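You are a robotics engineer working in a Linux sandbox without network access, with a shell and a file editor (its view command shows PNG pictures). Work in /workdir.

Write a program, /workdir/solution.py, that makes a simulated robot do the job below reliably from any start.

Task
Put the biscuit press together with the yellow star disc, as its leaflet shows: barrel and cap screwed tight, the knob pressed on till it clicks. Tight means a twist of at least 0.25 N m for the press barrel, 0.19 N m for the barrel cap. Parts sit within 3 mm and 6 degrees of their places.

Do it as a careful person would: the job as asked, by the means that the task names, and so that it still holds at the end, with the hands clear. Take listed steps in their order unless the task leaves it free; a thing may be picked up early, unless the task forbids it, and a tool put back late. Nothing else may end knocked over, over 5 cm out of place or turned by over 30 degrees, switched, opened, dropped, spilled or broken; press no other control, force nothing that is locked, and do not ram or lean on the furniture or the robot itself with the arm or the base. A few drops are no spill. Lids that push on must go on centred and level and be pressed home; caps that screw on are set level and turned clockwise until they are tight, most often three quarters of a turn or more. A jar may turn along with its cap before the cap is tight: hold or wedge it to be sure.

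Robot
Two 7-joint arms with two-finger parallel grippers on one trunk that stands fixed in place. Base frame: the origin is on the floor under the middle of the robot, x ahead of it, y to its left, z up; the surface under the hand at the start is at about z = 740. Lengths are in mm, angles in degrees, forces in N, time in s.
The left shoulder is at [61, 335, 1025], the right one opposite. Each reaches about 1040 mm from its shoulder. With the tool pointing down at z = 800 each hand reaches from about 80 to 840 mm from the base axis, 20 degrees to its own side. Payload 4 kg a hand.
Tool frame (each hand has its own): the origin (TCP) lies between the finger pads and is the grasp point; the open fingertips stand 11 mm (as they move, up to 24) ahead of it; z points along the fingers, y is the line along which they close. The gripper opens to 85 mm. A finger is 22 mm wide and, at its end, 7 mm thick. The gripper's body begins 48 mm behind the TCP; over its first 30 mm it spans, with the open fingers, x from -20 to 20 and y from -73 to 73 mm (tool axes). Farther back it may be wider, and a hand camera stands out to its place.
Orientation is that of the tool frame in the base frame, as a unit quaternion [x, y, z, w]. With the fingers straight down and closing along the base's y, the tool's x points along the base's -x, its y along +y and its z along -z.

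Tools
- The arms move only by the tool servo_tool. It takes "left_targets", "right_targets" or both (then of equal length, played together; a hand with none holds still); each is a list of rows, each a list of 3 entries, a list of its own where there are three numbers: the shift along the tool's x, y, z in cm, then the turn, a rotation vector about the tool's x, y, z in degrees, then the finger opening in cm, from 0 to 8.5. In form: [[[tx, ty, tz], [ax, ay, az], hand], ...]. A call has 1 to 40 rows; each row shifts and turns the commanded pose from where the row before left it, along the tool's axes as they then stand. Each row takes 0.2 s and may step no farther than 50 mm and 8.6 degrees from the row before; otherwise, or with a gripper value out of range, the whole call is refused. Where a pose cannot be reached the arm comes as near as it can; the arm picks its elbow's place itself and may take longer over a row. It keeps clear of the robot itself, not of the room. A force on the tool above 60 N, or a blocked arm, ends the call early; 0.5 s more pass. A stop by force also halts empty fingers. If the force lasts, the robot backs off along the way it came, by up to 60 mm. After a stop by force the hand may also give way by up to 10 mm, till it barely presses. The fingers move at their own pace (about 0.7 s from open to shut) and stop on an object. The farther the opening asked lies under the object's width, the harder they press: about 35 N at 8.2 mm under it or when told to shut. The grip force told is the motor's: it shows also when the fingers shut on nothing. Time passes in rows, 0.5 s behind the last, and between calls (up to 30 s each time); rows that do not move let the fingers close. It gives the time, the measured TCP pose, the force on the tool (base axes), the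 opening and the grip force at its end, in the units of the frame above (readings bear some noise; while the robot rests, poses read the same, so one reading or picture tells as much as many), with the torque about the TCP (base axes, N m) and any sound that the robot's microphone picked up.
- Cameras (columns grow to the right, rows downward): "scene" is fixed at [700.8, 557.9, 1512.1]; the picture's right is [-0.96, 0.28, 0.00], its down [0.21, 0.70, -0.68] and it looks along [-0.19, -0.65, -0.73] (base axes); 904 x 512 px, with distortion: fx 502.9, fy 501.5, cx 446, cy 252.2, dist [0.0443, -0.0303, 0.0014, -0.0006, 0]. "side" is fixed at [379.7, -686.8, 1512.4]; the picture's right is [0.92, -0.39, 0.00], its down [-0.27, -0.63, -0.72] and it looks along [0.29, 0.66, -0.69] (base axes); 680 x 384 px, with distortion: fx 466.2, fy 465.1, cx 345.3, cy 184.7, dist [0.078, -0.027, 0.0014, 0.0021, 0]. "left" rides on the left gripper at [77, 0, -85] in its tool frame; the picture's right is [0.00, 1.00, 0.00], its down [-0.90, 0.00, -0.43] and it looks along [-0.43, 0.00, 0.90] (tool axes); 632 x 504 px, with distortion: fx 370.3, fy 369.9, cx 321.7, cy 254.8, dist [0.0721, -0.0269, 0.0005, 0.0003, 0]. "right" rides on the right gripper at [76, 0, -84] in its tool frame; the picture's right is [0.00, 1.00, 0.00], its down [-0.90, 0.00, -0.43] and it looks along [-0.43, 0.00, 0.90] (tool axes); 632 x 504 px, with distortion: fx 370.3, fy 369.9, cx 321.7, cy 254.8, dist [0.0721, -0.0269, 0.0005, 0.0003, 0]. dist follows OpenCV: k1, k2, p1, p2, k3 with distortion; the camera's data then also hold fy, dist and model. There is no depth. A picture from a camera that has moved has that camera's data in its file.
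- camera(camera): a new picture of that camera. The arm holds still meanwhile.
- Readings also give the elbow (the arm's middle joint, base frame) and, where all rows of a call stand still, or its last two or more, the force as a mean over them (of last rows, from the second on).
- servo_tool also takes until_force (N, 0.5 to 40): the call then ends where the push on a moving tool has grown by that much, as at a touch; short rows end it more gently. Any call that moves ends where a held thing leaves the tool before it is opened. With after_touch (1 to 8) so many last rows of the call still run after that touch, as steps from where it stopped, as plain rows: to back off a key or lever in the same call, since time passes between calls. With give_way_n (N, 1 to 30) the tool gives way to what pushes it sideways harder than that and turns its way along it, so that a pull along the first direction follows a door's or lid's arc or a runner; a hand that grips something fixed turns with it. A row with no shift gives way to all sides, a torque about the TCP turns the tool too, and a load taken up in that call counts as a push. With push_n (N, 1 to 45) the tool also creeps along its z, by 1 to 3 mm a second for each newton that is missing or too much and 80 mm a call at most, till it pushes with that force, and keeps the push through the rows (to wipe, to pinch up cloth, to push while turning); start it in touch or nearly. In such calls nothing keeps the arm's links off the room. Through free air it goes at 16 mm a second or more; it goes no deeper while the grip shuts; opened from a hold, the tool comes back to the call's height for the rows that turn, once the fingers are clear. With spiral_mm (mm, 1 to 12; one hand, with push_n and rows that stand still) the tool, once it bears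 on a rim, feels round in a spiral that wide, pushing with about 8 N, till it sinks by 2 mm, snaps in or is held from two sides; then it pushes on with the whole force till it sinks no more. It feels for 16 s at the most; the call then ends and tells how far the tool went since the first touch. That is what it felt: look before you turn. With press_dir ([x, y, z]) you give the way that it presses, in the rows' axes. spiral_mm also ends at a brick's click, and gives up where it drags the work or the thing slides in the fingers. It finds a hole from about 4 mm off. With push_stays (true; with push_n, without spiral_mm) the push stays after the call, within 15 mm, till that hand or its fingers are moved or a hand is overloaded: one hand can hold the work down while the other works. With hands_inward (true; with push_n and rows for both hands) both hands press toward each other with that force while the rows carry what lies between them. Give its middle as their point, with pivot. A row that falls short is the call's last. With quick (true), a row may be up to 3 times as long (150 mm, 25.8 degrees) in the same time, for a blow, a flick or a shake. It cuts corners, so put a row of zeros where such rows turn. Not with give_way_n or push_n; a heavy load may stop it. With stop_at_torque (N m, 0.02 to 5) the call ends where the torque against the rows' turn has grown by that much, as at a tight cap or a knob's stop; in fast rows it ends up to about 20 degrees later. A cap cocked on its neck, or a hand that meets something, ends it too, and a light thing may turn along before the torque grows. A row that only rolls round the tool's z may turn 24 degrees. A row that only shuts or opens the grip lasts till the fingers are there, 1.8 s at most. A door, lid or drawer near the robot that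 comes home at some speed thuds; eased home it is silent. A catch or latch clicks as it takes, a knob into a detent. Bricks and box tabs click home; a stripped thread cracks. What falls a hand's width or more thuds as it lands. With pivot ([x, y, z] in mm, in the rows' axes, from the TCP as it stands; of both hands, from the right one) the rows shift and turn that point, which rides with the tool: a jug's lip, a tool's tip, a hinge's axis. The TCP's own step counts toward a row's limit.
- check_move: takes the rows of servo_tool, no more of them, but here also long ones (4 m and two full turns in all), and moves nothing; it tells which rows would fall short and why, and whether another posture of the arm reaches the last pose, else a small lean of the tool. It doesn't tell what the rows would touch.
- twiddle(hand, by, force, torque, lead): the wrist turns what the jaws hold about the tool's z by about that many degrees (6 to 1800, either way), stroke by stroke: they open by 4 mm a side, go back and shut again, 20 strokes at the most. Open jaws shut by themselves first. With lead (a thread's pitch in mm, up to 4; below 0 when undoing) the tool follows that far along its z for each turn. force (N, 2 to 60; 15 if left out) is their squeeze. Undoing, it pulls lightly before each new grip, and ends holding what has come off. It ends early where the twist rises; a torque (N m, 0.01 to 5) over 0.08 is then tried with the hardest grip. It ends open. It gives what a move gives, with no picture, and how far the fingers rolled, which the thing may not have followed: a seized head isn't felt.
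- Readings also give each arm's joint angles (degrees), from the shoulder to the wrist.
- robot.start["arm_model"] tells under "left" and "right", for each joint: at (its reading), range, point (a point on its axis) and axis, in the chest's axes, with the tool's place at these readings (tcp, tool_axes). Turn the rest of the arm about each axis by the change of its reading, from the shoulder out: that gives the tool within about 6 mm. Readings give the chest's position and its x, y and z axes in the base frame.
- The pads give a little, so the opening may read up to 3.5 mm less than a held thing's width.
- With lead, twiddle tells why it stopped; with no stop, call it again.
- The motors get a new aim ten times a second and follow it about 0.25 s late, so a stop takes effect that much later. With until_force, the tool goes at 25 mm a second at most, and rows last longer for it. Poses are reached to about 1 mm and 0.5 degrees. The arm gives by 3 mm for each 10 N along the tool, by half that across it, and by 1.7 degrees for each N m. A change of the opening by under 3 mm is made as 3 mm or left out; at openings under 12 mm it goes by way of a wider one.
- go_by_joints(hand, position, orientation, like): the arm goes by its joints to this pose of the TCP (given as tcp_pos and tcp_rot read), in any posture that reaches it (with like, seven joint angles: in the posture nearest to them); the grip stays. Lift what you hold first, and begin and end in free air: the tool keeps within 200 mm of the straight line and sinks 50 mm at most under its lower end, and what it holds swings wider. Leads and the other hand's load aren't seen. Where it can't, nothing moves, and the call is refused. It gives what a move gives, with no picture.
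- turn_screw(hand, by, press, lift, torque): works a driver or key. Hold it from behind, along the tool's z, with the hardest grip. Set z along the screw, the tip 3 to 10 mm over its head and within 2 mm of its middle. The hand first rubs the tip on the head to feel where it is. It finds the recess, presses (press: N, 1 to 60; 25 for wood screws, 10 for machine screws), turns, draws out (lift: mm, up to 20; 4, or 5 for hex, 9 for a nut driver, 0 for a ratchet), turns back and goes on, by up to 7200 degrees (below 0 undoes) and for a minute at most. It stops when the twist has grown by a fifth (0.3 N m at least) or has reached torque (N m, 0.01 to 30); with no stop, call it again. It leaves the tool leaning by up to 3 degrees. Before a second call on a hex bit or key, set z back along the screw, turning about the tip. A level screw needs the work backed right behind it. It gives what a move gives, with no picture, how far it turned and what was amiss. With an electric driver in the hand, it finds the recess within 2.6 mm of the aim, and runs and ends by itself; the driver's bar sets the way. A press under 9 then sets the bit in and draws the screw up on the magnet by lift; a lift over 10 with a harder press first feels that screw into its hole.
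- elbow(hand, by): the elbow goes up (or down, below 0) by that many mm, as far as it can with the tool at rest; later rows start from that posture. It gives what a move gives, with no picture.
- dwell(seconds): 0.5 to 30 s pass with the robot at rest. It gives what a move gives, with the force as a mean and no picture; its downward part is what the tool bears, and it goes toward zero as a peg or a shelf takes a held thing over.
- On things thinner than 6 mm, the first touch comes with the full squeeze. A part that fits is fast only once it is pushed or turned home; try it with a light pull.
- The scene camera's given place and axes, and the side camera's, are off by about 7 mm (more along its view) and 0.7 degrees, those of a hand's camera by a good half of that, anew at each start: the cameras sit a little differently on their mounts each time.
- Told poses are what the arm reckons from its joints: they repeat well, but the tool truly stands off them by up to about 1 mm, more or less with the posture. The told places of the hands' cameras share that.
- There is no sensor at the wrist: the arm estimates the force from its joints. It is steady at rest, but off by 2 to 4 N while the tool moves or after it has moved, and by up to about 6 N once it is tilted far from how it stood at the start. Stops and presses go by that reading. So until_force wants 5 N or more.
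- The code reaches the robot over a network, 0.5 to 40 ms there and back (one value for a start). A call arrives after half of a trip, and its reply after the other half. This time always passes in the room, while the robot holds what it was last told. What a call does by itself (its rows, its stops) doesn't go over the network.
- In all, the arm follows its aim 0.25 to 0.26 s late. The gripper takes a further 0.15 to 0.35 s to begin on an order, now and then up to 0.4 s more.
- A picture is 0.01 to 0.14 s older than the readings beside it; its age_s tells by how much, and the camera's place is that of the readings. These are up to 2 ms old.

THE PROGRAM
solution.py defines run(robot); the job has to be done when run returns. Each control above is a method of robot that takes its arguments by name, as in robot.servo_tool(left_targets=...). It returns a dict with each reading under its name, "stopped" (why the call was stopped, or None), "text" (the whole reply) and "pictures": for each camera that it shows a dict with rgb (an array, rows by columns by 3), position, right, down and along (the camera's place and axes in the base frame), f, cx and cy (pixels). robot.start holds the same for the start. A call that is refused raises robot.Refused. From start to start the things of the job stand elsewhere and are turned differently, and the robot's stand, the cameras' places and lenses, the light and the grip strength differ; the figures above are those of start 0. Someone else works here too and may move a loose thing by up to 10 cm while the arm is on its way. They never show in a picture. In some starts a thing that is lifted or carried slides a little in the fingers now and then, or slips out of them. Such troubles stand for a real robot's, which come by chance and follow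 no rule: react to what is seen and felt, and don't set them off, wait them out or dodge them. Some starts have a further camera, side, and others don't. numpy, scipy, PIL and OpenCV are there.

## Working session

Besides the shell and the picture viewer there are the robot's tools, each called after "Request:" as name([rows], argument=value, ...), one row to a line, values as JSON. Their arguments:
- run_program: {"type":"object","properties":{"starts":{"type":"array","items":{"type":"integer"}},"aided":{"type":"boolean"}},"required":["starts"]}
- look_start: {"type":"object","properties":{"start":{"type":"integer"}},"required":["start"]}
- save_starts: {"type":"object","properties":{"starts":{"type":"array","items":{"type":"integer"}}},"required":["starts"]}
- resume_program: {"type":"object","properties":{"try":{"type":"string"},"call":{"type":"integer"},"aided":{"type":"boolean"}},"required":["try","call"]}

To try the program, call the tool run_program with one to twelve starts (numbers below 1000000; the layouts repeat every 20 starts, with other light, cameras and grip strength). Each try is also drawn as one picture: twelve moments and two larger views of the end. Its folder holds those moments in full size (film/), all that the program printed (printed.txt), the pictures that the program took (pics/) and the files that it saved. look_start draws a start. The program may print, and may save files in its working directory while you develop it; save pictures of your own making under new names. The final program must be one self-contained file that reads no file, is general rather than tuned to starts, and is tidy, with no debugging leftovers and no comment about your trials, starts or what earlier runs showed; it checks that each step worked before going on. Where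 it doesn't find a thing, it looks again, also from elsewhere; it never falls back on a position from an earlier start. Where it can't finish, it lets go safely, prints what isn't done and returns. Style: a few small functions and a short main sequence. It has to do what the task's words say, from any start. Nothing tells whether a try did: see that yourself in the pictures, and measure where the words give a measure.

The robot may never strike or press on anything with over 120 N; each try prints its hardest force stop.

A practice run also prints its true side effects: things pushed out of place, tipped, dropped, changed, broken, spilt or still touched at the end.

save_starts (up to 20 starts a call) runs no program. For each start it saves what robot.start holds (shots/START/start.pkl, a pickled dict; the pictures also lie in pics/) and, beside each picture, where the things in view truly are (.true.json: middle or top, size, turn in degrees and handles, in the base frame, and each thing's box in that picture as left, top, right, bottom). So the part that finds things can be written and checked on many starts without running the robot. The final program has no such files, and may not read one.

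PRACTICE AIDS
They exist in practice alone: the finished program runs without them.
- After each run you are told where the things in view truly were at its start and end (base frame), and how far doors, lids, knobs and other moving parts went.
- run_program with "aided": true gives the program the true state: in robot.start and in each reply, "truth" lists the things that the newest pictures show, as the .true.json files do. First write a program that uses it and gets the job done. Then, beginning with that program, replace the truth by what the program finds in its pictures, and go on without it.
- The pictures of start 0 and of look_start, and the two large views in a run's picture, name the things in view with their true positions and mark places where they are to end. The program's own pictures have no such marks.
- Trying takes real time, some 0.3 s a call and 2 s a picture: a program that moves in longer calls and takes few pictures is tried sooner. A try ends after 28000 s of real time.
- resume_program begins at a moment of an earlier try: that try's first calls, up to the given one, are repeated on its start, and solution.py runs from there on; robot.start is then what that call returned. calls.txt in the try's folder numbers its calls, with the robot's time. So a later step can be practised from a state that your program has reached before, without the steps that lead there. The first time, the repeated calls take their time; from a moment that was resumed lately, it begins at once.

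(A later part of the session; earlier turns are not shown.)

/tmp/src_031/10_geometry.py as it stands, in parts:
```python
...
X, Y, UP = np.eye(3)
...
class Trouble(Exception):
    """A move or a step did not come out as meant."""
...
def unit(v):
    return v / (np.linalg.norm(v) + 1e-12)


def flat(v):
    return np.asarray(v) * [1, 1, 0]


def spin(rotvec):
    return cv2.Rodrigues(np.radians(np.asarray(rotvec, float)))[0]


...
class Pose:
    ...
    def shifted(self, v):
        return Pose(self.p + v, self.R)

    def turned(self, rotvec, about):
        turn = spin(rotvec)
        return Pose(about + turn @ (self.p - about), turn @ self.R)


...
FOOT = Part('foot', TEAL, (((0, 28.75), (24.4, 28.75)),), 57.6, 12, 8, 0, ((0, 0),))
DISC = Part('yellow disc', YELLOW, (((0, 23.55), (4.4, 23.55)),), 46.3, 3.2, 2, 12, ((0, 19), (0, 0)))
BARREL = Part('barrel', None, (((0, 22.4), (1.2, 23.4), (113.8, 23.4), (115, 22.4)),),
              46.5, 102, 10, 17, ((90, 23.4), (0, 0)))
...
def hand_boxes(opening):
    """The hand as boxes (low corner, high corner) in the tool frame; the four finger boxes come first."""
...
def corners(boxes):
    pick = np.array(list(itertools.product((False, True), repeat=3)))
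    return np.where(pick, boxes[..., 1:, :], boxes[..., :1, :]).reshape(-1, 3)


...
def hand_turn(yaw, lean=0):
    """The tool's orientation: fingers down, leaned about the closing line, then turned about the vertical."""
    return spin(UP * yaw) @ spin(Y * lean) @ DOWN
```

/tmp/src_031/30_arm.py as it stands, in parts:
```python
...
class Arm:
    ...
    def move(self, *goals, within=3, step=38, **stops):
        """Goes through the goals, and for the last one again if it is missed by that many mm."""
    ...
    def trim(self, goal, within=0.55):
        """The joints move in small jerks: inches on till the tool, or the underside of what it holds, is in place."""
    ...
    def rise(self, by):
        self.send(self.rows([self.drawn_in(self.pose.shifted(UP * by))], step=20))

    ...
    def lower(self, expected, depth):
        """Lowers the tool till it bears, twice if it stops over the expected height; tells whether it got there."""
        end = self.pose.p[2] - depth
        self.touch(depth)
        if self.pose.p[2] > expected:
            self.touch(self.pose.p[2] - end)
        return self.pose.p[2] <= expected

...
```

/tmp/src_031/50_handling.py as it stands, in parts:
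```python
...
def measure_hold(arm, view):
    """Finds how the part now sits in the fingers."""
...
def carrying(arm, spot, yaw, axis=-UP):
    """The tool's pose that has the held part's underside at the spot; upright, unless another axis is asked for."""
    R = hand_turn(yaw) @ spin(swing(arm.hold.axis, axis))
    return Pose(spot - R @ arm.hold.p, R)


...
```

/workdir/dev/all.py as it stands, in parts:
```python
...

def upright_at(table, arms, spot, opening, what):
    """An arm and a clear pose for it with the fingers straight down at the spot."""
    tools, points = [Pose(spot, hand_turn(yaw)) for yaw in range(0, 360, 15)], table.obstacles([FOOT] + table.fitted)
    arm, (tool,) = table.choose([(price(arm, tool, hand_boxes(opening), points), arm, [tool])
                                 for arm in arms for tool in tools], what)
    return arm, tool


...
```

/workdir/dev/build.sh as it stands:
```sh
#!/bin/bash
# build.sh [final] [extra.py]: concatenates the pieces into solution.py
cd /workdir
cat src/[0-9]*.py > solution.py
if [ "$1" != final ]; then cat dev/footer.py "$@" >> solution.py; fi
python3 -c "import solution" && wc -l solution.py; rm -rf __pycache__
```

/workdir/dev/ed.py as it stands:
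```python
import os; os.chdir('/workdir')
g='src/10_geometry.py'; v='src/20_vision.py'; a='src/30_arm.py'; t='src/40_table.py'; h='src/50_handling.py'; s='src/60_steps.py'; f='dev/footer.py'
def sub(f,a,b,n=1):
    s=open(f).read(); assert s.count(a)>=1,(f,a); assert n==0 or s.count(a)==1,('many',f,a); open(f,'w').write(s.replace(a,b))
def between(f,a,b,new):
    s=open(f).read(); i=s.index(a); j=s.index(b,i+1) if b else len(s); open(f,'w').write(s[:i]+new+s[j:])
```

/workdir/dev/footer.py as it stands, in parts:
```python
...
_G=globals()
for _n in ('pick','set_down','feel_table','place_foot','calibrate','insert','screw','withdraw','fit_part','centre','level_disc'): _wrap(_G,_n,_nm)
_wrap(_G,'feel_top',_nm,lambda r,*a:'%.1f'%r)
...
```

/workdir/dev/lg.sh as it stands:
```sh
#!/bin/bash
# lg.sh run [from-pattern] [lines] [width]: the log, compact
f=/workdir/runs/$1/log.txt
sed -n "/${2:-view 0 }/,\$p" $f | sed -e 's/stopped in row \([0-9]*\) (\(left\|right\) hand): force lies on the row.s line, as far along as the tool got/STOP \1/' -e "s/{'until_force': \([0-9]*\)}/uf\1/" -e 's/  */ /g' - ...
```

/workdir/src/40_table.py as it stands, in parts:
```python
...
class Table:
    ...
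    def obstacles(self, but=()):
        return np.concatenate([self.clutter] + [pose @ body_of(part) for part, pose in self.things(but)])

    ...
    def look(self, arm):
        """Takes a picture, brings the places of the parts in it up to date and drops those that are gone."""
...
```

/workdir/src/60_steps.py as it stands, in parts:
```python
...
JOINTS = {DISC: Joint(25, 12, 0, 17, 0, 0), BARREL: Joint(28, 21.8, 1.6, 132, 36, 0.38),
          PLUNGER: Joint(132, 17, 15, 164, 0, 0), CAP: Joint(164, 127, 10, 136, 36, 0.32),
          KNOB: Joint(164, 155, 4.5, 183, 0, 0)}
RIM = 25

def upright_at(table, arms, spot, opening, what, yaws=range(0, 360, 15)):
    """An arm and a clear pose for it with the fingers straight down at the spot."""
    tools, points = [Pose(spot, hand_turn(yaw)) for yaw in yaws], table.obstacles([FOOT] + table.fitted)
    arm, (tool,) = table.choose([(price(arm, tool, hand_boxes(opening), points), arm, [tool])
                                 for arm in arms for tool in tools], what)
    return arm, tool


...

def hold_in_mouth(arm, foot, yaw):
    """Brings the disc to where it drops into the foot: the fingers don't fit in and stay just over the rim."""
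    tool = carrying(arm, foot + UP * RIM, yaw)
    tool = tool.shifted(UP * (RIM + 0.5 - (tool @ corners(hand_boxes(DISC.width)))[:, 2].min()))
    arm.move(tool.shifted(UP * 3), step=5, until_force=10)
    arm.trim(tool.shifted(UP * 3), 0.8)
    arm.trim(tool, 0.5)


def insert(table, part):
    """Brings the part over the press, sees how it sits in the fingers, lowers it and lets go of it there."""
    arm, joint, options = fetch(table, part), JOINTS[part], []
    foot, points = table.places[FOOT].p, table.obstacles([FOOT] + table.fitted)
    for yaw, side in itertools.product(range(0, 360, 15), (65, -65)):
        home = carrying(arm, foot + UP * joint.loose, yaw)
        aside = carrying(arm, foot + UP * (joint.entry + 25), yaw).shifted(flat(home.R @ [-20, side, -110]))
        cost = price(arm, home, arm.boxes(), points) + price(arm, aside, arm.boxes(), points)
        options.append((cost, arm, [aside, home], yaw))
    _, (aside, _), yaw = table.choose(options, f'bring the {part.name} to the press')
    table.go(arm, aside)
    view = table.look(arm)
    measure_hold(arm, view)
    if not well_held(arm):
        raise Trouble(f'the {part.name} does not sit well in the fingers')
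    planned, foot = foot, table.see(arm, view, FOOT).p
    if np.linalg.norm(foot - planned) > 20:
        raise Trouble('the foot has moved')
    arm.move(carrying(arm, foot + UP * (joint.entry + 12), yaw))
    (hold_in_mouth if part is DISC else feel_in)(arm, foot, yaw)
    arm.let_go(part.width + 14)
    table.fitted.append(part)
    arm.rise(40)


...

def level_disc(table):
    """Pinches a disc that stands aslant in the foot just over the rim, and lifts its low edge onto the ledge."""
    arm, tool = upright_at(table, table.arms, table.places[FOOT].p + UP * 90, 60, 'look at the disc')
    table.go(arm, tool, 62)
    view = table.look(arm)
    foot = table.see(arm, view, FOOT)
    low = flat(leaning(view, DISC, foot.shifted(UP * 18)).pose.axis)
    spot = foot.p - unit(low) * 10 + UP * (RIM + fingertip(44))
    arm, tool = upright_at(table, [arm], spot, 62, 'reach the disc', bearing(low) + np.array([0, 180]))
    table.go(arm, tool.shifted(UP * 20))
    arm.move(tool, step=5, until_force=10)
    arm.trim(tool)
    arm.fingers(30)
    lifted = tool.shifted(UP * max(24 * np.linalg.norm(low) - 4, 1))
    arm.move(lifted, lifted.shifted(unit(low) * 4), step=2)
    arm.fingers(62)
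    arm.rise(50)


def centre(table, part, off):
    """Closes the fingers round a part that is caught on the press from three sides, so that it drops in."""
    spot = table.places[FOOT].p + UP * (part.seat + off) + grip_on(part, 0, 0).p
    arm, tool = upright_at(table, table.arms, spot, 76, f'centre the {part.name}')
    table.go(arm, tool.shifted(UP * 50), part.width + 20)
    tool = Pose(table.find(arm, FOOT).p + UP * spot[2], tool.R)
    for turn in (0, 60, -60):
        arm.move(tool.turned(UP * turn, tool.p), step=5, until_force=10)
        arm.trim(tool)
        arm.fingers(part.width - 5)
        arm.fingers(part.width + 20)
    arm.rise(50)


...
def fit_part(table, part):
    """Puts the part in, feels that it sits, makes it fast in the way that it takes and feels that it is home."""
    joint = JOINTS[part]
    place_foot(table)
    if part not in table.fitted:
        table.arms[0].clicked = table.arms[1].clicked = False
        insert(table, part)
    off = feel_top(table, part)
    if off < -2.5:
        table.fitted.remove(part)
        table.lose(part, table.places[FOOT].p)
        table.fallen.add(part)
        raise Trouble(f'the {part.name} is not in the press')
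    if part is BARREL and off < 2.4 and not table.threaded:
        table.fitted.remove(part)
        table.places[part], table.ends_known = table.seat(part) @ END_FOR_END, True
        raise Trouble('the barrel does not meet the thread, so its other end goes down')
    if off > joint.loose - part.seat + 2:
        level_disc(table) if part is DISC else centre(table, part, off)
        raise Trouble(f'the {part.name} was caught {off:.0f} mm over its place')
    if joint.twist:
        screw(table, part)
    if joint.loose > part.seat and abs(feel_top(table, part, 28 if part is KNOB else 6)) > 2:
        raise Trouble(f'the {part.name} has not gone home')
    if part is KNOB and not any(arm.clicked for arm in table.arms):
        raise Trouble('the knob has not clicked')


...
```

```bash
cd /workdir/dev; python3 - <<'E'
from ed import *
between(s,'def level_disc(','def centre(','')
sub(s,'''def upright_at(table, arms, spot, opening, what, yaws=range(0, 360, 15)):''','''def upright_at(table, arms, spot, opening, what):''')
sub(s,'''hand_turn(yaw)) for yaw in yaws], table.obstacles([FOOT] + table.fitted)''','''hand_turn(yaw)) for yaw in range(0, 360, 15)], table.obstacles([FOOT] + table.fitted)''')
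sub(s,'level_disc(table) if part is DISC else centre(table, part, off)','centre(table, part, off)')
sub(s,'UP * (part.seat + off) + grip_on','UP * max(part.seat + off, RIM) + grip_on')
sub(f,"'centre','level_disc')","'centre')")
between(s,'def hold_in_mouth(','def insert(','''def dip_in(arm, foot, yaw):
    """The fingers don't fit into the foot: dips one edge of the disc in and slides it against the wall, to drop from there."""
    tool = carrying(arm, foot + UP * (RIM + 3), yaw, np.array([np.copysign(0.31, arm.hold.axis[0]), 0, -0.95]))
    tool = tool.shifted(UP * max(RIM + 1 - (tool @ corners(hand_boxes(DISC.width)))[:, 2].min(), 0))
    ahead = unit(flat(tool.R @ arm.hold.axis))
    arm.move(tool.shifted(UP * 8 - ahead * 5))
    arm.move(tool.shifted(-ahead * 5), step=3, until_force=10)
    arm.trim(tool.shifted(-ahead * 5), 0.7)
    arm.move(tool.shifted(ahead * 6), step=1.5, until_force=10)


''')
sub(s,'(hold_in_mouth if','(dip_in if')
E
cd ..; cat > dev/exp.py <<'E'
import random as _rnd
_done=set()
def _offset(f):
    def g(arm,foot,yaw):
        if arm.part in (DISC,BARREL) and arm.part not in _done:
            _done.add(arm.part); r=_rnd.Random(int(foot[0]*100))
            a=r.uniform(0,360); m=r.choice((3,3.5,4) if arm.part is DISC else (3,4,5,7)); d=spin(UP*a)@X*m; foot=foot+d; print('offset',arm.part.name,m,'at',round((a-yaw)%360))
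        return f(arm,foot,yaw)
    return g
feel_in=_offset(feel_in); dip_in=_offset(dip_in)
_fit=fit_part
def fit_part(table,part):
    if part in (DISC,BARREL): _fit(table,part)
_centre=centre
def centre(table,part,off):
    if part is DISC: raise SystemError('disc jam %.1f'%off)
    _centre(table,part,off)
E
dev/build.sh dev/exp.py
```

```text
1455 solution.py
```

Request:
run_program(starts=[117,118,119,121,122,123], aided=true)

```text
start 117: the program ran to its end; ended at 527 s after 303 calls; force stops 0; side effects: none; picture: runs/034_start117/film.png
truly, at the start (base frame, mm): biscuit press foot middle [715.0, -80.0, 752.0], turned -99.0 degrees; yellow star disc middle [551.0, -277.0, 761.0], turned 59.0 degrees; press plunger middle [620.0, -69.0, 813.0], turned 171.0 degrees; press barrel middle [496.0, -96.0, 763.0], turned -19.0 degrees; barrel cap middle [544.0, 38.0, 750.0], turned -70.0 degrees; plunger knob middle [542.0, 117.0, 754.0], turned -43.0 degrees; pink flower disc middle [485.0, -237.0, 761.0], turned 59.0 degrees; disc rest middle [551.0, -277.0, 749.0], turned 149.0 degrees; green clover disc middle [618.0, -318.0, 761.0], turned 59.0 degrees; pressing block middle [530.0, 385.0, 752.0], turned 90.0 degrees; pressing block middle [620.0, 385.0, 752.0], turned 90.0 degrees; thrust collar middle [705.0, 385.0, 744.0], turned 90.0 degrees; strainer plate middle [540.0, 490.0, 748.0], turned 90.0 degrees; carton leaflet middle [886.0, 180.0, 873.0], turned 90.0 degrees
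truly, at the end (base frame, mm): biscuit press foot middle [404.0, 39.0, 752.0], turned 31.0 degrees; yellow star disc middle [404.0, 39.0, 754.0], turned 100.0 degrees; press plunger middle [620.0, -69.0, 813.0], turned 171.0 degrees; press barrel middle [404.0, 39.0, 814.0], turned -120.0 degrees; barrel cap middle [544.0, 38.0, 750.0], turned -70.0 degrees; plunger knob middle [542.0, 117.0, 754.0], turned -43.0 degrees; green clover disc middle [618.0, -318.0, 761.0], turned 59.0 degrees; disc rest middle [552.0, -278.0, 749.0], turned 149.0 degrees; pink flower disc middle [485.0, -237.0, 761.0], turned 59.0 degrees
offset yellow disc 3.5 at 93
offset barrel 7 at 357
Trouble: the barrel is not in the press.
The press is put together.
t=528 calls=303 views=38 cpu=50

start 118: the program ran to its end; ended at 348 s after 187 calls; force stops 0; side effects: none; picture: runs/034_start118/film.png
truly, at the start (base frame, mm): biscuit press foot middle [638.0, -70.0, 752.0], turned -174.0 degrees; yellow star disc middle [589.0, -243.0, 761.0], turned 83.0 degrees; press plunger middle [460.0, 161.0, 813.0], turned 159.0 degrees; press barrel middle [525.0, -57.0, 763.0], turned -86.0 degrees; barrel cap middle [711.0, 222.0, 750.0], turned -59.0 degrees; plunger knob middle [514.0, 66.0, 754.0], turned -58.0 degrees; pink flower disc middle [511.0, -234.0, 761.0], turned 83.0 degrees; disc rest middle [589.0, -243.0, 749.0], turned 173.0 degrees; green clover disc middle [666.0, -253.0, 761.0], turned 83.0 degrees; pressing block middle [530.0, 385.0, 752.0], turned 90.0 degrees; pressing block middle [620.0, 385.0, 752.0], turned 90.0 degrees; strainer plate middle [540.0, 490.0, 748.0], turned 90.0 degrees; thrust collar middle [705.0, 385.0, 744.0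], turned 90.0 degrees; pressing plate middle [660.0, 490.0, 753.0], turned 90.0 degrees; biscuit press leaflet middle [892.0, -260.0, 873.0], turned -90.0 degrees
truly, at the end (base frame, mm): biscuit press foot middle [407.0, -5.0, 752.0], turned -164.0 degrees; yellow star disc middle [407.0, -4.0, 754.0], turned -145.0 degrees; press plunger middle [460.0, 161.0, 813.0], turned 159.0 degrees; press barrel middle [407.0, -5.0, 814.0], turned 137.0 degrees; barrel cap middle [711.0, 222.0, 750.0], turned -59.0 degrees; plunger knob middle [514.0, 66.0, 754.0], turned -58.0 degrees; strainer plate middle [540.0, 490.0, 748.0], turned 90.0 degrees; pressing block middle [530.0, 385.0, 752.0], turned 90.0 degrees; pressing block middle [620.0, 385.0, 752.0], turned 90.0 degrees; pressing plate middle [660.0, 490.0, 753.0], turned 90.0 degrees; pink flower disc middle [511.0, -234.0, 761.0], turned 83.0 degrees; thrust collar middle [705.0, 385.0, 744.0], turned 90.0 degrees; disc rest middle [589.0, -243.0, 749.0], turned 173.0 degrees; green clover disc middle [666.0, -253.0, 761.0], turned 83.0 degrees
offset yellow disc 3 at 38
offset barrel 3 at 324
The press is put together.
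t=348 calls=187 views=29 cpu=33

start 119: the program ran to its end; ended at 676 s after 389 calls; force stops 0; side effects: none; picture: runs/034_start119/film.png
truly, at the start (base frame, mm): biscuit press foot middle [582.0, -17.0, 752.0], turned -180.0 degrees; yellow star disc middle [581.0, -220.0, 761.0], turned 122.0 degrees; press plunger middle [552.0, -100.0, 813.0], turned -84.0 degrees; press barrel middle [638.0, 259.0, 763.0], turned 161.0 degrees; barrel cap middle [433.0, -52.0, 750.0], turned 84.0 degrees; plunger knob middle [589.0, 84.0, 754.0], turned -12.0 degrees; pink flower disc middle [515.0, -261.0, 761.0], turned 122.0 degrees; disc rest middle [581.0, -220.0, 749.0], turned -148.0 degrees; green clover disc middle [647.0, -178.0, 761.0], turned 122.0 degrees; biscuit press leaflet middle [869.0, -229.0, 873.0], turned -92.0 degrees
truly, at the end (base frame, mm): biscuit press foot middle [434.0, 93.0, 752.0], turned 148.0 degrees; yellow star disc middle [434.0, 93.0, 754.0], turned -174.0 degrees; press plunger middle [552.0, -100.0, 813.0], turned -84.0 degrees; press barrel middle [434.0, 93.0, 814.0], turned -99.0 degrees; barrel cap middle [433.0, -52.0, 750.0], turned 84.0 degrees; plunger knob middle [589.0, 84.0, 754.0], turned -12.0 degrees; pressing block middle [530.0, 435.0, 752.0], turned 90.0 degrees; strainer plate middle [540.0, 540.0, 748.0], turned 90.0 degrees; pressing block middle [620.0, 435.0, 752.0], turned 90.0 degrees; pressing plate middle [660.0, 540.0, 753.0], turned 90.0 degrees; pink flower disc middle [515.0, -261.0, 761.0], turned 122.0 degrees; thrust collar middle [705.0, 435.0, 744.0], turned 90.0 degrees; disc rest middle [581.0, -220.0, 749.0], turned -148.0 degrees
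Trouble: the foot is no longer where it was.
offset yellow disc 4 at 260
offset barrel 5 at 175
Trouble: the barrel is not in the press.
Trouble: the barrel does not meet the thread, so its other end goes down.
The press is put together.
t=676 calls=389 views=57 cpu=76

start 121: the program ran to its end; ended at 921 s after 548 calls; force stops 0; side effects: bp barrel on the floor; picture: runs/034_start121/film.png
truly, at the start (base frame, mm): biscuit press foot middle [612.0, -165.0, 752.0], turned 78.0 degrees; yellow star disc middle [681.0, -310.0, 761.0], turned 81.0 degrees; press plunger middle [687.0, -221.0, 813.0], turned -102.0 degrees; press barrel middle [437.0, -1.0, 763.0], turned 48.0 degrees; barrel cap middle [617.0, -8.0, 750.0], turned -42.0 degrees; plunger knob middle [763.0, -28.0, 754.0], turned 108.0 degrees; pink flower disc middle [604.0, -298.0, 761.0], turned 81.0 degrees; disc rest middle [681.0, -310.0, 749.0], turned 171.0 degrees; green clover disc middle [758.0, -322.0, 761.0], turned 81.0 degrees; pressing block middle [580.0, 335.0, 752.0], turned 90.0 degrees; pressing block middle [670.0, 335.0, 752.0], turned 90.0 degrees
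truly, at the end (base frame, mm): biscuit press foot middle [512.0, -76.0, 752.0], turned 43.0 degrees; yellow star disc middle [512.0, -76.0, 754.0], turned -114.0 degrees; press plunger middle [687.0, -221.0, 813.0], turned -102.0 degrees; press barrel middle [487.0, -262.0, 24.0], turned -64.0 degrees; barrel cap middle [617.0, -8.0, 750.0], turned -42.0 degrees; plunger knob middle [763.0, -28.0, 754.0], turned 108.0 degrees; strainer plate middle [590.0, 440.0, 748.0], turned 90.0 degrees; pressing block middle [580.0, 335.0, 752.0], turned 90.0 degrees; pink flower disc middle [604.0, -298.0, 761.0], turned 81.0 degrees; pressing plate middle [710.0, 440.0, 753.0], turned 90.0 degrees; pressing block middle [670.0, 335.0, 752.0], turned 90.0 degrees; disc rest middle [681.0, -310.0, 749.0], turned 171.0 degrees; green clover disc middle [758.0, -322.0, 761.0], turned 81.0 degrees; thrust collar middle [755.0, 335.0, 744.0], turned 90.0 degrees
offset yellow disc 4 at 159
offset barrel 7 at 77
Trouble: the barrel is not in the press.
Trouble: the barrel does not meet the thread, so its other end goes down.
Trouble: the barrel is not seen where it was.
Trouble: the barrel slipped out of the fingers.
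Trouble: the barrel slipped out of the fingers.
Trouble: the barrel is nowhere to be seen.
Trouble: the barrel is nowhere to be seen.
Trouble: the barrel is nowhere to be seen.
Trouble: the barrel is nowhere to be seen.
Trouble: the barrel is nowhere to be seen.
Not done: barrel, plunger, cap, knob.
t=921 calls=548 views=106 cpu=189

start 122: the program ran to its end; ended at 1228 s after 640 calls; force stops 0; side effects: bp barrel on the floor; picture: runs/034_start122/film.png
truly, at the start (base frame, mm): biscuit press foot middle [650.0, 178.0, 752.0], turned -165.0 degrees; yellow star disc middle [588.0, -277.0, 761.0], turned 92.0 degrees; press plunger middle [780.0, -49.0, 813.0], turned -141.0 degrees; press barrel middle [630.0, -71.0, 763.0], turned 177.0 degrees; barrel cap middle [656.0, -180.0, 750.0], turned -167.0 degrees; plunger knob middle [736.0, -206.0, 754.0], turned -171.0 degrees; pink flower disc middle [510.0, -280.0, 761.0], turned 92.0 degrees; pressing block middle [580.0, 335.0, 752.0], turned 90.0 degrees; disc rest middle [588.0, -277.0, 749.0], turned -178.0 degrees; pressing block middle [670.0, 335.0, 752.0], turned 90.0 degrees; strainer plate middle [590.0, 440.0, 748.0], turned 90.0 degrees; green clover disc middle [666.0, -274.0, 761.0], turned 92.0 degrees; pressing plate middle [710.0, 440.0, 753.0], turned 90.0 degrees; thrust collar middle [755.0, 335.0, 744.0], turned 90.0 degrees
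truly, at the end (base frame, mm): biscuit press foot middle [438.0, -3.0, 752.0], turned -170.0 degrees; yellow star disc middle [437.0, -2.0, 754.0], turned 179.0 degrees; press plunger middle [780.0, -49.0, 813.0], turned -141.0 degrees; press barrel middle [67.0, -1123.0, 24.0], turned 91.0 degrees; barrel cap middle [656.0, -180.0, 750.0], turned -167.0 degrees; plunger knob middle [736.0, -206.0, 754.0], turned -171.0 degrees; strainer plate middle [590.0, 440.0, 748.0], turned 90.0 degrees; pressing block middle [580.0, 335.0, 752.0], turned 90.0 degrees; pink flower disc middle [510.0, -280.0, 761.0], turned 92.0 degrees; disc rest middle [588.0, -277.0, 749.0], turned -178.0 degrees; pressing plate middle [710.0, 440.0, 753.0], turned 90.0 degrees; pressing block middle [670.0, 335.0, 752.0], turned 90.0 degrees; green clover disc middle [666.0, -274.0, 761.0], turned 92.0 degrees; thrust collar middle [755.0, 335.0, 744.0], turned 90.0 degrees
offset yellow disc 4 at 267
offset barrel 5 at 355
Trouble: the barrel is not in the press.
Trouble: the barrel is nowhere to be seen.
Trouble: the barrel is nowhere to be seen.
Trouble: the barrel is nowhere to be seen.
Trouble: the barrel is nowhere to be seen.
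Trouble: the barrel is nowhere to be seen.
Trouble: the barrel is nowhere to be seen.
Trouble: the barrel is nowhere to be seen.
Trouble: the barrel is nowhere to be seen.
Trouble: the barrel is nowhere to be seen.
Not done: barrel, plunger, cap, knob.
t=1228 calls=640 views=140 cpu=328

start 123: the program ran to its end; ended at 519 s after 313 calls; force stops 0; side effects: none; picture: runs/034_start123/film.png
truly, at the start (base frame, mm): biscuit press foot middle [668.0, -209.0, 752.0], turned 10.0 degrees; yellow star disc middle [599.0, -376.0, 761.0], turned 71.0 degrees; press plunger middle [671.0, -125.0, 813.0], turned 48.0 degrees; press barrel middle [637.0, 103.0, 763.0], turned -17.0 degrees; barrel cap middle [756.0, -211.0, 750.0], turned 110.0 degrees; plunger knob middle [519.0, -75.0, 754.0], turned 37.0 degrees; pink flower disc middle [526.0, -350.0, 761.0], turned 71.0 degrees; disc rest middle [599.0, -376.0, 749.0], turned 161.0 degrees; pressing block middle [580.0, 285.0, 752.0], turned 90.0 degrees; green clover disc middle [673.0, -402.0, 761.0], turned 71.0 degrees; pressing block middle [670.0, 285.0, 752.0], turned 90.0 degrees
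truly, at the end (base frame, mm): biscuit press foot middle [425.0, 15.0, 752.0], turned 71.0 degrees; yellow star disc middle [425.0, 16.0, 754.0], turned -177.0 degrees; press plunger middle [671.0, -125.0, 813.0], turned 48.0 degrees; press barrel middle [425.0, 15.0, 814.0], turned 113.0 degrees; barrel cap middle [756.0, -211.0, 750.0], turned 110.0 degrees; plunger knob middle [519.0, -75.0, 754.0], turned 37.0 degrees; pink flower disc middle [526.0, -350.0, 761.0], turned 71.0 degrees; disc rest middle [599.0, -376.0, 749.0], turned 161.0 degrees; green clover disc middle [673.0, -402.0, 761.0], turned 71.0 degrees; pressing block middle [580.0, 285.0, 752.0], turned 90.0 degrees; pressing plate middle [710.0, 390.0, 753.0], turned 90.0 degrees
offset yellow disc 4 at 139
offset barrel 3 at 15
Trouble: the barrel does not meet the thread, so its other end goes down.
The press is put together.
t=519 calls=313 views=35 cpu=29
```

```bash
cd /workdir; dev/lg.sh 034_start121 'does not meet the thread' 75 190 | grep -v -E '^ *[0-9.]+ c[0-9]+ view'; grep -h -B6 'slipped out' runs/0[23]*/log.txt | grep -E 'left the tool|TROUBLE' | sed -e 's/  */ /g' | cut -c1-130 | head -40
```

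```text
 356.6 c237 TROUBLE in fit_part the barrel does not meet the thread, so its other end goes down
 356.6 c237 > withdraw 
 357.7 c238 . L 1 [510.4 -77.2 194.7] yaw 45 lean 0.2 w 50.8 F [-0.2, 0.6, -0.2] J [43 46 3 58 -2 76 94] ez 579 
 358.4 c239 . L 1 [510.4 -77.2 194.7] yaw 45 lean 0.2 w 50.8 F [-0.3, 0.6, -0.2] J [43 46 3 58 -2 76 94] ez 579 
 359.9 c240 . L 5 [509.8 -77.3 259.7] yaw 45 lean 0.2 w 50.8 F [0.6, -0.1, 0.4] J [43 44 2 50 -2 86 94] ez 588 
 359.9 c240 > fit_part barrel
 359.9 c240 > place_foot 
 359.9 c240 > insert barrel
 359.9 c240 > pick barrel
 361.8 c242 . L 6 [506.4 -80.7 183.2] yaw 50 lean 35.2 w 72.7 F [-0.4, -0.2, 1.0] J [65 54 16 54 21 83 71] ez 529 
 361.8 c243 = see barrel [512.6 -73.8 132. ] score 0.80 share 1.00 err [0.6 2.2 0.5] true [512.0, -76.0, 814.0] tilt 180 yaw 49.0
 365.1 c244 . L 2 [509. -78.6 155.5] yaw 50 lean 34.9 w 72.4 F [-1.2, 0.2, 0.5] J [65 56 18 56 20 79 70] ez 520 
 367.0 c245 . L 7 uf10 [507.6 -78.7 128.4] yaw 50 lean 34.8 w 72.4 F [-0.7, -0.1, 1.1] J [66 58 17 58 20 76 69] ez 509 
 367.0 c246 = see barrel [511.4 -75. 132. ] score 0.62 share 1.00 err [-0.6 1. 0.5] true [512.0, -76.0, 814.0] tilt 180 yaw 49.0
 370.9 c247 . L 1 [507.7 -78.7 128.7] yaw 50 lean 34.8 w 46.8 F [-0.5, -0.4, 1.7] J [66 57 17 58 20 76 69] ez 510 
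 371.6 c248 . L 1 [507.7 -78.7 128.7] yaw 50 lean 34.8 w 46.8 F [-0.4, -0.4, 1.8] J [66 57 17 58 20 76 69] ez 510 
 372.7 c249 . L 3 [507.5 -79.2 153.4] yaw 50 lean 34.8 w 46.8 F [-0.9, 0.5, -1.7] J [65 56 17 57 20 79 70] ez 520 
 372.7 c249 > set_down left
 379.5 c251 . L 22 [437.7 77.3 55.2] yaw 40 lean 55.0 w 46.8 F [1.4, -1.1, -1.2] J [ 2 64 -12 76 -30 80 144] ez 468 
 380.4 c253 . L 2 [437.7 78.4 46.1] yaw 40 lean 55.1 w 46.8 F [0.5, -0.7, -1.3] J [ 2 65 -12 76 -29 80 145] ez 461 
 384.1 c254 . L 18 uf6 [438.7 79. 28.1] yaw 40 lean 55.6 w 46.8 F [1.3, -1.6, 0.6] J [ 2 68 -12 75 -29 79 146] ez 445 STOP 16
 385.2 c255 . L 1 [438.7 79. 28.1] yaw 40 lean 55.6 w 70.9 F [1.3, -1.5, 0.0] J [ 2 68 -12 75 -29 79 146] ez 445 
 385.9 c256 . L 1 [438.7 79. 28.1] yaw 40 lean 55.6 w 70.9 F [1.3, -1.5, 0.0] J [ 2 68 -12 75 -29 79 146] ez 445 
 387.2 c257 . L 4 [437.9 79.1 72.9] yaw 40 lean 55.6 w 70.9 F [0.2, -0.9, -2.1] J [ 1 63 -13 76 -29 82 143] ez 477 
 387.2 c257 > pick barrel
 391.2 c259 . L 15 [356.9 10.2 86.5] yaw 40 lean 42.3 w 74.2 F [-1.0, 0.1, -0.5] J [ 91 48 28 102 25 51 53] ez 563 
 392.7 c260 . L elbow 0 {'by': 300} [356.9 10.2 86.4] yaw 40 lean 42.3 w 74.2 F [-1.5, -0.4, 0.1] J [ 77 46 6 101 41 59 38] ez 578 left hand out of reach, approached as far as the arm can: r
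 392.7 c261 = lose LOST barrel [441. 80.9 23.4]
 392.7 c261 TROUBLE in see the barrel is not seen where it was
 392.7 c261 > withdraw 
 395.5 c262 . L 1 [356.8 10.4 86.3] yaw 40 lean 42.4 w 85.0 F [-1.5, -0.4, 0.1] J [ 77 46 6 101 41 59 38] ez 578 
 396.2 c263 . L 1 [356.8 10.3 86.2] yaw 40 lean 42.4 w 85.0 F [-1.5, -0.3, 0.1] J [ 77 46 6 101 41 59 38] ez 578 
 397.7 c264 . L 5 [322.7 -17.9 134.1] yaw 40 lean 42.3 w 85.0 F [-1.6, 0.3, -1.1] J [80 42 4 96 37 69 41] ez 597 
 397.7 c264 > survey 
 401.6 c266 . L 16 [448.7 51.7 300. ] yaw 100 lean 0.2 w 85.0 F [-1.1, -0.2, -0.5] J [42 24 10 78 -4 79 48] ez 670 
 406.6 c268 . L 13 [439.7 500.2 276.7] yaw 120 lean 0.1 w 85.0 F [0.2, 0.9, 1.0] J [-2 17 30 93 -9 72 94] ez 686 
 407.4 c269 . L elbow 0 {'by': 300} [439.7 499.7 276.8] yaw 120 lean 0.3 w 85.0 F [0.1, 0.9, 1.0] J [-1 17 30 94 -9 72 94] ez 686 left hand out of reach, approached as far as the arm can: ro
 410.3 c271 . R 11 [ 625. -208. 300.] yaw -80 lean 0.4 w 85.3 F [-0.4, -0.9, 0.3] J [16 39 10 52 -6 90 92] ez 612 
 414.8 c274 . R 11 [399.2 78.4 297.2] yaw -100 lean 0.3 w 85.3 F [-1.8, -0.8, 0.0] J [56 32 10 66 -5 84 34] ez 643 
 414.8 c275 = survey knob [760.3 -27.7 0. ] ax [0. 0. 1.]; plunger [ 686.9 -221.3 0. ] ax [0. 0. 1.]; cap [617.5 -7.5 0. ] ax [0. 0. 1.]; foot [510.8 -76.1 0. ] ax [0. 0. 1.]; barrel [350.3 
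 414.8 c275 > fit_part barrel
 414.8 c275 > place_foot 
 414.8 c275 > insert barrel
 414.8 c275 > pick barrel
 421.7 c276 . R 17 [ 441.6 -500.3 274.7] yaw -120 lean 0.3 w 85.3 F [-1.3, 0.6, 0.5] J [ 0 18 33 94 -10 71 95] ez 684 
 422.5 c277 . R elbow 0 {'by': 300} [ 441.5 -500. 274.8] yaw -120 lean 0.3 w 85.3 F [-1.3, 0.6, 0.5] J [ 0 18 33 94 -10 71 95] ez 685 right hand out of reach, approached as far as the arm ca
 425.8 c279 . L 14 [436.5 82.4 82.7] yaw 46 lean 56.5 w 72.7 F [0.1, -0.4, -0.4] J [ 6 64 -7 71 -30 90 135] ez 472 
 425.8 c280 = see barrel [349.4 10.8 22.6] score 0.98 share 1.00 err [-0.9 0.2 -2.2] true [394.0, 48.0, 764.0] tilt 90 yaw -50.0
 426.8 c281 . L 2 [434.6 82.1 53.9] yaw 46 lean 56.5 w 72.7 F [-1.1, -0.5, -1.0] J [ 7 66 -6 71 -31 88 137] ez 454 
 428.7 c282 . L 7 uf10 [435.2 82.2 27.6] yaw 46 lean 56.4 w 72.7 F [0.8, 0.1, -0.5] J [ 7 69 -6 70 -30 86 138] ez 434 
 428.7 c283 = see barrel [349.1 10.7 22.6] score 0.95 share 1.00 err [-1.3 0.2 -2.2] true [394.0, 48.0, 764.0] tilt 90 yaw -50.0
 430.1 c284 . L 1 [435.3 82.4 27.6] yaw 46 lean 56.5 w 46.8 F [0.9, 0.3, -0.5] J [ 7 69 -6 70 -30 87 138] ez 434 
 430.8 c285 . L 1 [435.2 82.4 27.6] yaw 46 lean 56.5 w 46.8 F [1.0, 0.3, -0.5] J [ 7 69 -6 70 -30 87 138] ez 434 
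 431.9 c286 . L 3 [435. 82.4 52.9] yaw 46 lean 56.4 w 46.8 F [0.5, 0.0, -2.0] J [ 6 66 -7 71 -30 88 137] ez 453 
 433.6 c288 . L 17 [434.7 66.9 108.2] yaw 44 lean 45.3 w 38.2 F [0.3, -0.1, -0.3] J [ 11 54 -5 78 -29 82 134] ez 533 stopped in row 5 (left hand): the held thing left the tool; the commanded
 433.6 c288 TROUBLE in insert the barrel slipped out of the fingers
 433.6 c288 > withdraw 
 433.6 c288 = lose LOST barrel [350.2 -1.9 0. ]
 434.6 c289 . L 1 [434.7 66.9 108.2] yaw 44 lean 45.3 w 51.8 F [0.3, 0.0, -0.5] J [ 11 54 -5 78 -29 82 134] ez 533 
 435.4 c290 . L 1 [434.7 66.9 108.2] yaw 44 lean 45.3 w 51.8 F [0.3, 0.0, -0.4] J [ 11 54 -5 78 -29 82 134] ez 533 
 436.9 c291 . L 5 [472.7 92.4 154. ] yaw 44 lean 45.3 w 51.8 F [0.1, 0.6, -0.8] J [ 8 54 -5 68 -27 92 131] ez 535 
 436.9 c291 > survey 
 440.6 c293 . L 15 [357.3 -31.2 299.6] yaw 100 lean 0.2 w 85.0 F [-0.6, -0.2, -0.5] J [57 22 10 80 -4 78 33] ez 674 
 446.4 c295 . L 16 [440.6 500.5 275. ] yaw 120 lean 0.3 w 85.0 F [-0.7, 0.1, 0.5] J [ 3 18 37 94 -11 72 96] ez 683 
 448.1 c296 . L elbow 0 {'by': 300} [441.5 499.4 275.2] yaw 120 lean 0.3 w 85.0 F [-1.0, 0.9, -0.7] J [-14 17 13 93 -4 71 88] ez 688 left hand out of reach, approached as far as the arm can:
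 216.6 c136 . R servo 24 [ 534.8 -104.6 173.3] yaw 163 lean 54.6 w 37.2 F [0.1, -2.1, -1.8] J [ 96 56 72 120 -21 8 -48] stopped in
 216.6 c136 TROUBLE in set_down the barrel slipped out of the fingers
 247.6 c154 TROUBLE in pick the barrel slipped out of the fingers
 59.0 c30 . R servo 4 [480.7 0.2 52. ] yaw -120 lean 0.1 w 48.2 F [1.9, 0.8, -1.2] J [ 30 48 -14 86 14 48 11] stopped in row 4 (ri
 59.0 c30 TROUBLE in set_down the foot slipped out of the fingers
 127.0 c72 . R servo 3 [ 714.1 -208.9 67.6] yaw 180 lean 8.3 w 37.2 F [1.3, 0.3, 0.8] J [ 17 56 13 64 -12 54 -4] stopped in row 3 
 127.0 c72 TROUBLE in pick the yellow disc slipped out of the fingers
 253.6 c136 . L servo 27 [399.7 -47. 159.7] yaw 67 lean 43.0 w 37.4 F [1.0, -0.1, -1.8] J [ 50 61 -38 60 54 108 27] ez 495 stopped
 253.6 c136 TROUBLE in insert the barrel slipped out of the fingers
 454.9 c263 . R servo 3 [ 506. -158.7 46.3] yaw -130 lean 0.3 w 47.5 F [1.2, 0.0, -1.6] J [ 25 41 7 100 -7 39 35] ez 600 stopped i
 454.9 c263 TROUBLE in pick the cap slipped out of the fingers
 142.5 c78 . R servo 19 [546.6 -18. 74. ] yaw -90 lean 0.1 w 37.2 F [0.3, -1.0, -0.6] J [29 50 -7 75 6 56 53] ez 559 stopped in ro
 142.5 c78 TROUBLE in insert the yellow disc slipped out of the fingers
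 74.0 c31 . R servo 7 [601.4 61.9 50.9] yaw -120 lean 0.0 w 47.2 F [0.2, 1.0, 0.9] J [33 64 -8 48 8 69 20] ez 473 stopped in row 7
 74.0 c31 TROUBLE in set_down the foot slipped out of the fingers
 433.6 c288 . L servo 17 [434.7 66.9 108.2] yaw 44 lean 45.3 w 38.2 F [0.3, -0.1, -0.3] J [ 11 54 -5 78 -29 82 134] ez 533 stopped
 433.6 c288 TROUBLE in insert the barrel slipped out of the fingers
 481.4 c316 . L servo 30 [519.9 25.4 161. ] yaw -135 lean 47.7 w 35.6 F [0.2, -0.2, -0.8] J [ 20 58 16 59 -50 98 -44] ez 505 stopp
 481.4 c316 TROUBLE in insert the barrel slipped out of the fingers
```

```bash
cd /workdir/dev; python3 - <<'E'
from ed import *
between(s,'def feel_in(','def dip_in(','''def feel_in(arm, foot, yaw):
    """Lowers the held part into the press, trying spots round its axis till the part goes in.

    A barrel that stops high everywhere stays: its thread has caught, and the foot has come along to each spot.
    """
    joint = JOINTS[arm.part]
    hops = [0 * X, 0 * X] + [spin(UP * (a + 20 * r)) @ X * r for r in (1.5, 3) for a in range(0, 360, 60)]
    for turn, hop in enumerate(hops):
        if turn:
            arm.rise(joint.entry + 3 - (arm.pose @ arm.hold).p[2])
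        if turn == 1 and arm.part is BARREL:
            measure_hold(arm, arm.look())
        start = carrying(arm, foot + hop + UP * (joint.entry + 3), yaw)
        arm.move(start, step=5, until_force=10)
        arm.trim(start)
        home = start.p[2] - 3 - (joint.entry - joint.loose)
        if arm.lower(home + joint.play, start.p[2] - home + 5):
            break
    else:
        if arm.part is not BARREL:
            raise Trouble(f'the {arm.part.name} does not go in')
    arm.rise(0.8)


''')
E
cd ..; cat > dev/exp.py <<'E'
import random as _rnd
_done=set()
_feel=feel_in
def feel_in(arm,foot,yaw):
    if arm.part is BARREL and not _done:
        _done.add(1); r=_rnd.Random(int(foot[0]*100)); a=r.choice((-5,-3.5,3.5,5)); b=r.choice((0,2,-2))
        arm.hold=arm.hold.turned(Y*a,arm.pinch).shifted(X*b); print('hold turned',a,b)
    return _feel(arm,foot,yaw)
_fit=fit_part
def fit_part(table,part):
    if part in (DISC,BARREL): _fit(table,part)
def screw(table,part): raise SystemError('stop')
E
dev/build.sh dev/exp.py
```

```text
1453 solution.py
```

Request:
run_program(starts=[126,127,128,129], aided=true)

```text
start 126: the program ran to its end; ended at 309 s after 196 calls; force stops 0; side effects: none; picture: runs/035_start126/film.png
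truly, at the start (base frame, mm): biscuit press foot middle [609.0, 11.0, 752.0], turned 109.0 degrees; yellow star disc middle [620.0, -213.0, 761.0], turned 122.0 degrees; press plunger middle [497.0, -16.0, 813.0], turned 99.0 degrees; press barrel middle [746.0, -57.0, 763.0], turned -68.0 degrees; barrel cap middle [523.0, 157.0, 750.0], turned 176.0 degrees; plunger knob middle [630.0, -62.0, 754.0], turned -98.0 degrees; pressing block middle [530.0, 335.0, 752.0], turned 90.0 degrees; pressing block middle [620.0, 335.0, 752.0], turned 90.0 degrees; pink flower disc middle [554.0, -254.0, 761.0], turned 122.0 degrees; disc rest middle [620.0, -213.0, 749.0], turned -148.0 degrees; strainer plate middle [540.0, 440.0, 748.0], turned 90.0 degrees; thrust collar middle [705.0, 335.0, 744.0], turned 90.0 degrees; green clover disc middle [686.0, -172.0, 761.0], turned 122.0 degrees; pressing plate middle [660.0, 440.0, 753.0], turned 90.0 degrees; carton leaflet middle [886.0, 130.0, 873.0], turned 90.0 degrees
truly, at the end (base frame, mm): biscuit press foot middle [596.0, 59.0, 752.0], turned 111.0 degrees; yellow star disc middle [596.0, 60.0, 754.0], turned 138.0 degrees; press plunger middle [497.0, -16.0, 813.0], turned 99.0 degrees; press barrel middle [596.0, 59.0, 819.0], turned -93.0 degrees; barrel cap middle [523.0, 157.0, 750.0], turned 176.0 degrees; plunger knob middle [630.0, -62.0, 754.0], turned -98.0 degrees; green clover disc middle [686.0, -172.0, 761.0], turned 122.0 degrees; carton leaflet middle [886.0, 130.0, 873.0], turned 90.0 degrees; pressing block middle [620.0, 335.0, 752.0], turned 90.0 degrees; disc rest middle [620.0, -213.0, 749.0], turned -148.0 degrees; pressing block middle [530.0, 335.0, 752.0], turned 90.0 degrees; pink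 flower disc middle [554.0, -254.0, 761.0], turned 122.0 degrees; pressing plate middle [660.0, 440.0, 753.0], turned 90.0 degrees; strainer plate middle [540.0, 440.0, 748.0], turned 90.0 degrees
hold turned 5 0
Trouble: the barrel does not meet the thread, so its other end goes down.
Trouble: the foot is no longer where it was.
       ~~~~^^^^^^^^^^^^^^^
  File "solution.py", line 1347, in run
    attempt(table, fit_part, to_do[0])
    ~~~~~~~^^^^^^^^^^^^^^^^^^^^^^^^^^^
  File "solution.py", line 1320, in attempt
    return step(table, *arguments)
  File "solution.py", line 1452, in fit_part
    if part in (DISC,BARREL): _fit(table,part)
                              ~~~~^^^^^^^^^^^^
  File "solution.py", line 1399, in g
    try: r=f(*a,**k)
           ~^^^^^^^^
  File "solution.py", line 1304, in fit_part
    screw(table, part)
    ~~~~~^^^^^^^^^^^^^
  File "solution.py", line 1453, in screw
    def screw(table,part): raise SystemError('stop')
                           ^^^^^^^^^^^^^^^^^^^^^^^^^
SystemError: stop

t=309 calls=196 views=37 cpu=35

start 127: the program ran to its end; ended at 214 s after 133 calls; force stops 0; side effects: none; picture: runs/035_start127/film.png
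truly, at the start (base frame, mm): biscuit press foot middle [646.0, 32.0, 752.0], turned -57.0 degrees; yellow star disc middle [575.0, -251.0, 761.0], turned 55.0 degrees; press plunger middle [736.0, -235.0, 813.0], turned 30.0 degrees; press barrel middle [529.0, -51.0, 763.0], turned -63.0 degrees; barrel cap middle [667.0, -97.0, 750.0], turned 63.0 degrees; plunger knob middle [748.0, 10.0, 754.0], turned -46.0 degrees; pressing block middle [580.0, 335.0, 752.0], turned 90.0 degrees; pressing block middle [670.0, 335.0, 752.0], turned 90.0 degrees; pink flower disc middle [512.0, -206.0, 761.0], turned 55.0 degrees; strainer plate middle [590.0, 440.0, 748.0], turned 90.0 degrees; disc rest middle [575.0, -251.0, 749.0], turned 145.0 degrees; thrust collar middle [755.0, 335.0, 744.0], turned 90.0 degrees; green clover disc middle [639.0, -296.0, 761.0], turned 55.0 degrees; pressing plate middle [710.0, 440.0, 753.0], turned 90.0 degrees
truly, at the end (base frame, mm): biscuit press foot middle [400.0, 76.0, 752.0], turned 5.0 degrees; yellow star disc middle [400.0, 77.0, 754.0], turned -175.0 degrees; press plunger middle [736.0, -235.0, 813.0], turned 30.0 degrees; press barrel middle [400.0, 76.0, 819.0], turned 134.0 degrees; barrel cap middle [667.0, -97.0, 750.0], turned 63.0 degrees; plunger knob middle [748.0, 10.0, 754.0], turned -46.0 degrees; strainer plate middle [590.0, 440.0, 748.0], turned 90.0 degrees; pressing block middle [580.0, 335.0, 752.0], turned 90.0 degrees; pink flower disc middle [512.0, -206.0, 761.0], turned 55.0 degrees; pressing plate middle [710.0, 440.0, 753.0], turned 90.0 degrees; pressing block middle [670.0, 335.0, 752.0], turned 90.0 degrees; disc rest middle [575.0, -251.0, 749.0], turned 145.0 degrees; thrust collar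 middle [755.0, 335.0, 744.0], turned 90.0 degrees
hold turned 5 -2
       ~~~~^^^^^^^^^^^^^^^
  File "solution.py", line 1347, in run
    attempt(table, fit_part, to_do[0])
    ~~~~~~~^^^^^^^^^^^^^^^^^^^^^^^^^^^
  File "solution.py", line 1320, in attempt
    return step(table, *arguments)
  File "solution.py", line 1452, in fit_part
    if part in (DISC,BARREL): _fit(table,part)
                              ~~~~^^^^^^^^^^^^
  File "solution.py", line 1399, in g
    try: r=f(*a,**k)
           ~^^^^^^^^
  File "solution.py", line 1304, in fit_part
    screw(table, part)
    ~~~~~^^^^^^^^^^^^^
  File "solution.py", line 1453, in screw
    def screw(table,part): raise SystemError('stop')
                           ^^^^^^^^^^^^^^^^^^^^^^^^^
SystemError: stop

t=214 calls=133 views=27 cpu=27

start 128: the program ran to its end; ended at 302 s after 184 calls; force stops 0; side effects: none; picture: runs/035_start128/film.png
truly, at the start (base frame, mm): biscuit press foot middle [583.0, 68.0, 752.0], turned 6.0 degrees; yellow star disc middle [715.0, -209.0, 761.0], turned 107.0 degrees; press plunger middle [645.0, -14.0, 813.0], turned 159.0 degrees; press barrel middle [734.0, 23.0, 763.0], turned -91.0 degrees; barrel cap middle [512.0, -65.0, 750.0], turned 158.0 degrees; plunger knob middle [723.0, -80.0, 754.0], turned -128.0 degrees; pressing block middle [580.0, 435.0, 752.0], turned 90.0 degrees; pink flower disc middle [641.0, -232.0, 761.0], turned 107.0 degrees; pressing block middle [670.0, 435.0, 752.0], turned 90.0 degrees; strainer plate middle [590.0, 540.0, 748.0], turned 90.0 degrees
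truly, at the end (base frame, mm): biscuit press foot middle [457.0, 55.0, 752.0], turned 17.0 degrees; yellow star disc middle [458.0, 55.0, 754.0], turned 179.0 degrees; press plunger middle [645.0, -14.0, 813.0], turned 159.0 degrees; press barrel middle [457.0, 55.0, 819.0], turned -110.0 degrees; barrel cap middle [512.0, -65.0, 750.0], turned 158.0 degrees; plunger knob middle [723.0, -80.0, 754.0], turned -128.0 degrees; pink flower disc middle [641.0, -232.0, 761.0], turned 107.0 degrees; disc rest middle [715.0, -209.0, 749.0], turned -163.0 degrees; pressing block middle [580.0, 435.0, 752.0], turned 90.0 degrees; green clover disc middle [790.0, -186.0, 761.0], turned 107.0 degrees
hold turned -5 0
Trouble: the barrel does not meet the thread, so its other end goes down.
       ~~~~^^^^^^^^^^^^^^^
  File "solution.py", line 1347, in run
    attempt(table, fit_part, to_do[0])
    ~~~~~~~^^^^^^^^^^^^^^^^^^^^^^^^^^^
  File "solution.py", line 1320, in attempt
    return step(table, *arguments)
  File "solution.py", line 1452, in fit_part
    if part in (DISC,BARREL): _fit(table,part)
                              ~~~~^^^^^^^^^^^^
  File "solution.py", line 1399, in g
    try: r=f(*a,**k)
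           ~^^^^^^^^
  File "solution.py", line 1304, in fit_part
    screw(table, part)
    ~~~~~^^^^^^^^^^^^^
  File "solution.py", line 1453, in screw
    def screw(table,part): raise SystemError('stop')
                           ^^^^^^^^^^^^^^^^^^^^^^^^^
SystemError: stop

t=302 calls=184 views=34 cpu=42

start 129: the program ran to its end; ended at 330 s after 208 calls; force stops 0; side effects: none; picture: runs/035_start129/film.png
truly, at the start (base frame, mm): biscuit press foot middle [739.0, 147.0, 752.0], turned 110.0 degrees; yellow star disc middle [596.0, -280.0, 761.0], turned 77.0 degrees; press plunger middle [772.0, -140.0, 813.0], turned -14.0 degrees; press barrel middle [679.0, -17.0, 763.0], turned 60.0 degrees; barrel cap middle [539.0, 118.0, 750.0], turned -151.0 degrees; plunger knob middle [531.0, 32.0, 754.0], turned 149.0 degrees; pink flower disc middle [520.0, -262.0, 761.0], turned 77.0 degrees; pressing block middle [580.0, 335.0, 752.0], turned 90.0 degrees; disc rest middle [596.0, -280.0, 749.0], turned 167.0 degrees; pressing block middle [670.0, 335.0, 752.0], turned 90.0 degrees; strainer plate middle [590.0, 440.0, 748.0], turned 90.0 degrees; green clover disc middle [672.0, -298.0, 761.0], turned 77.0 degrees; pressing plate middle [710.0, 440.0, 753.0], turned 90.0 degrees; thrust collar middle [755.0, 335.0, 744.0], turned 90.0 degrees
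truly, at the end (base frame, mm): biscuit press foot middle [399.0, -42.0, 752.0], turned -148.0 degrees; yellow star disc middle [399.0, -42.0, 754.0], turned 146.0 degrees; press plunger middle [772.0, -140.0, 813.0], turned -14.0 degrees; press barrel middle [399.0, -42.0, 819.0], turned -126.0 degrees; barrel cap middle [539.0, 118.0, 750.0], turned -151.0 degrees; plunger knob middle [531.0, 32.0, 754.0], turned 149.0 degrees; pink flower disc middle [520.0, -262.0, 761.0], turned 77.0 degrees; disc rest middle [596.0, -280.0, 749.0], turned 167.0 degrees; green clover disc middle [672.0, -298.0, 761.0], turned 77.0 degrees
Trouble: the views of the foot do not agree.
Trouble: the foot is no longer where it was.
hold turned -3.5 0
       ~~~~^^^^^^^^^^^^^^^
  File "solution.py", line 1347, in run
    attempt(table, fit_part, to_do[0])
    ~~~~~~~^^^^^^^^^^^^^^^^^^^^^^^^^^^
  File "solution.py", line 1320, in attempt
    return step(table, *arguments)
  File "solution.py", line 1452, in fit_part
    if part in (DISC,BARREL): _fit(table,part)
                              ~~~~^^^^^^^^^^^^
  File "solution.py", line 1399, in g
    try: r=f(*a,**k)
           ~^^^^^^^^
  File "solution.py", line 1304, in fit_part
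    screw(table, part)
    ~~~~~^^^^^^^^^^^^^
  File "solution.py", line 1453, in screw
    def screw(table,part): raise SystemError('stop')
                           ^^^^^^^^^^^^^^^^^^^^^^^^^
SystemError: stop

t=330 calls=208 views=42 cpu=52
```

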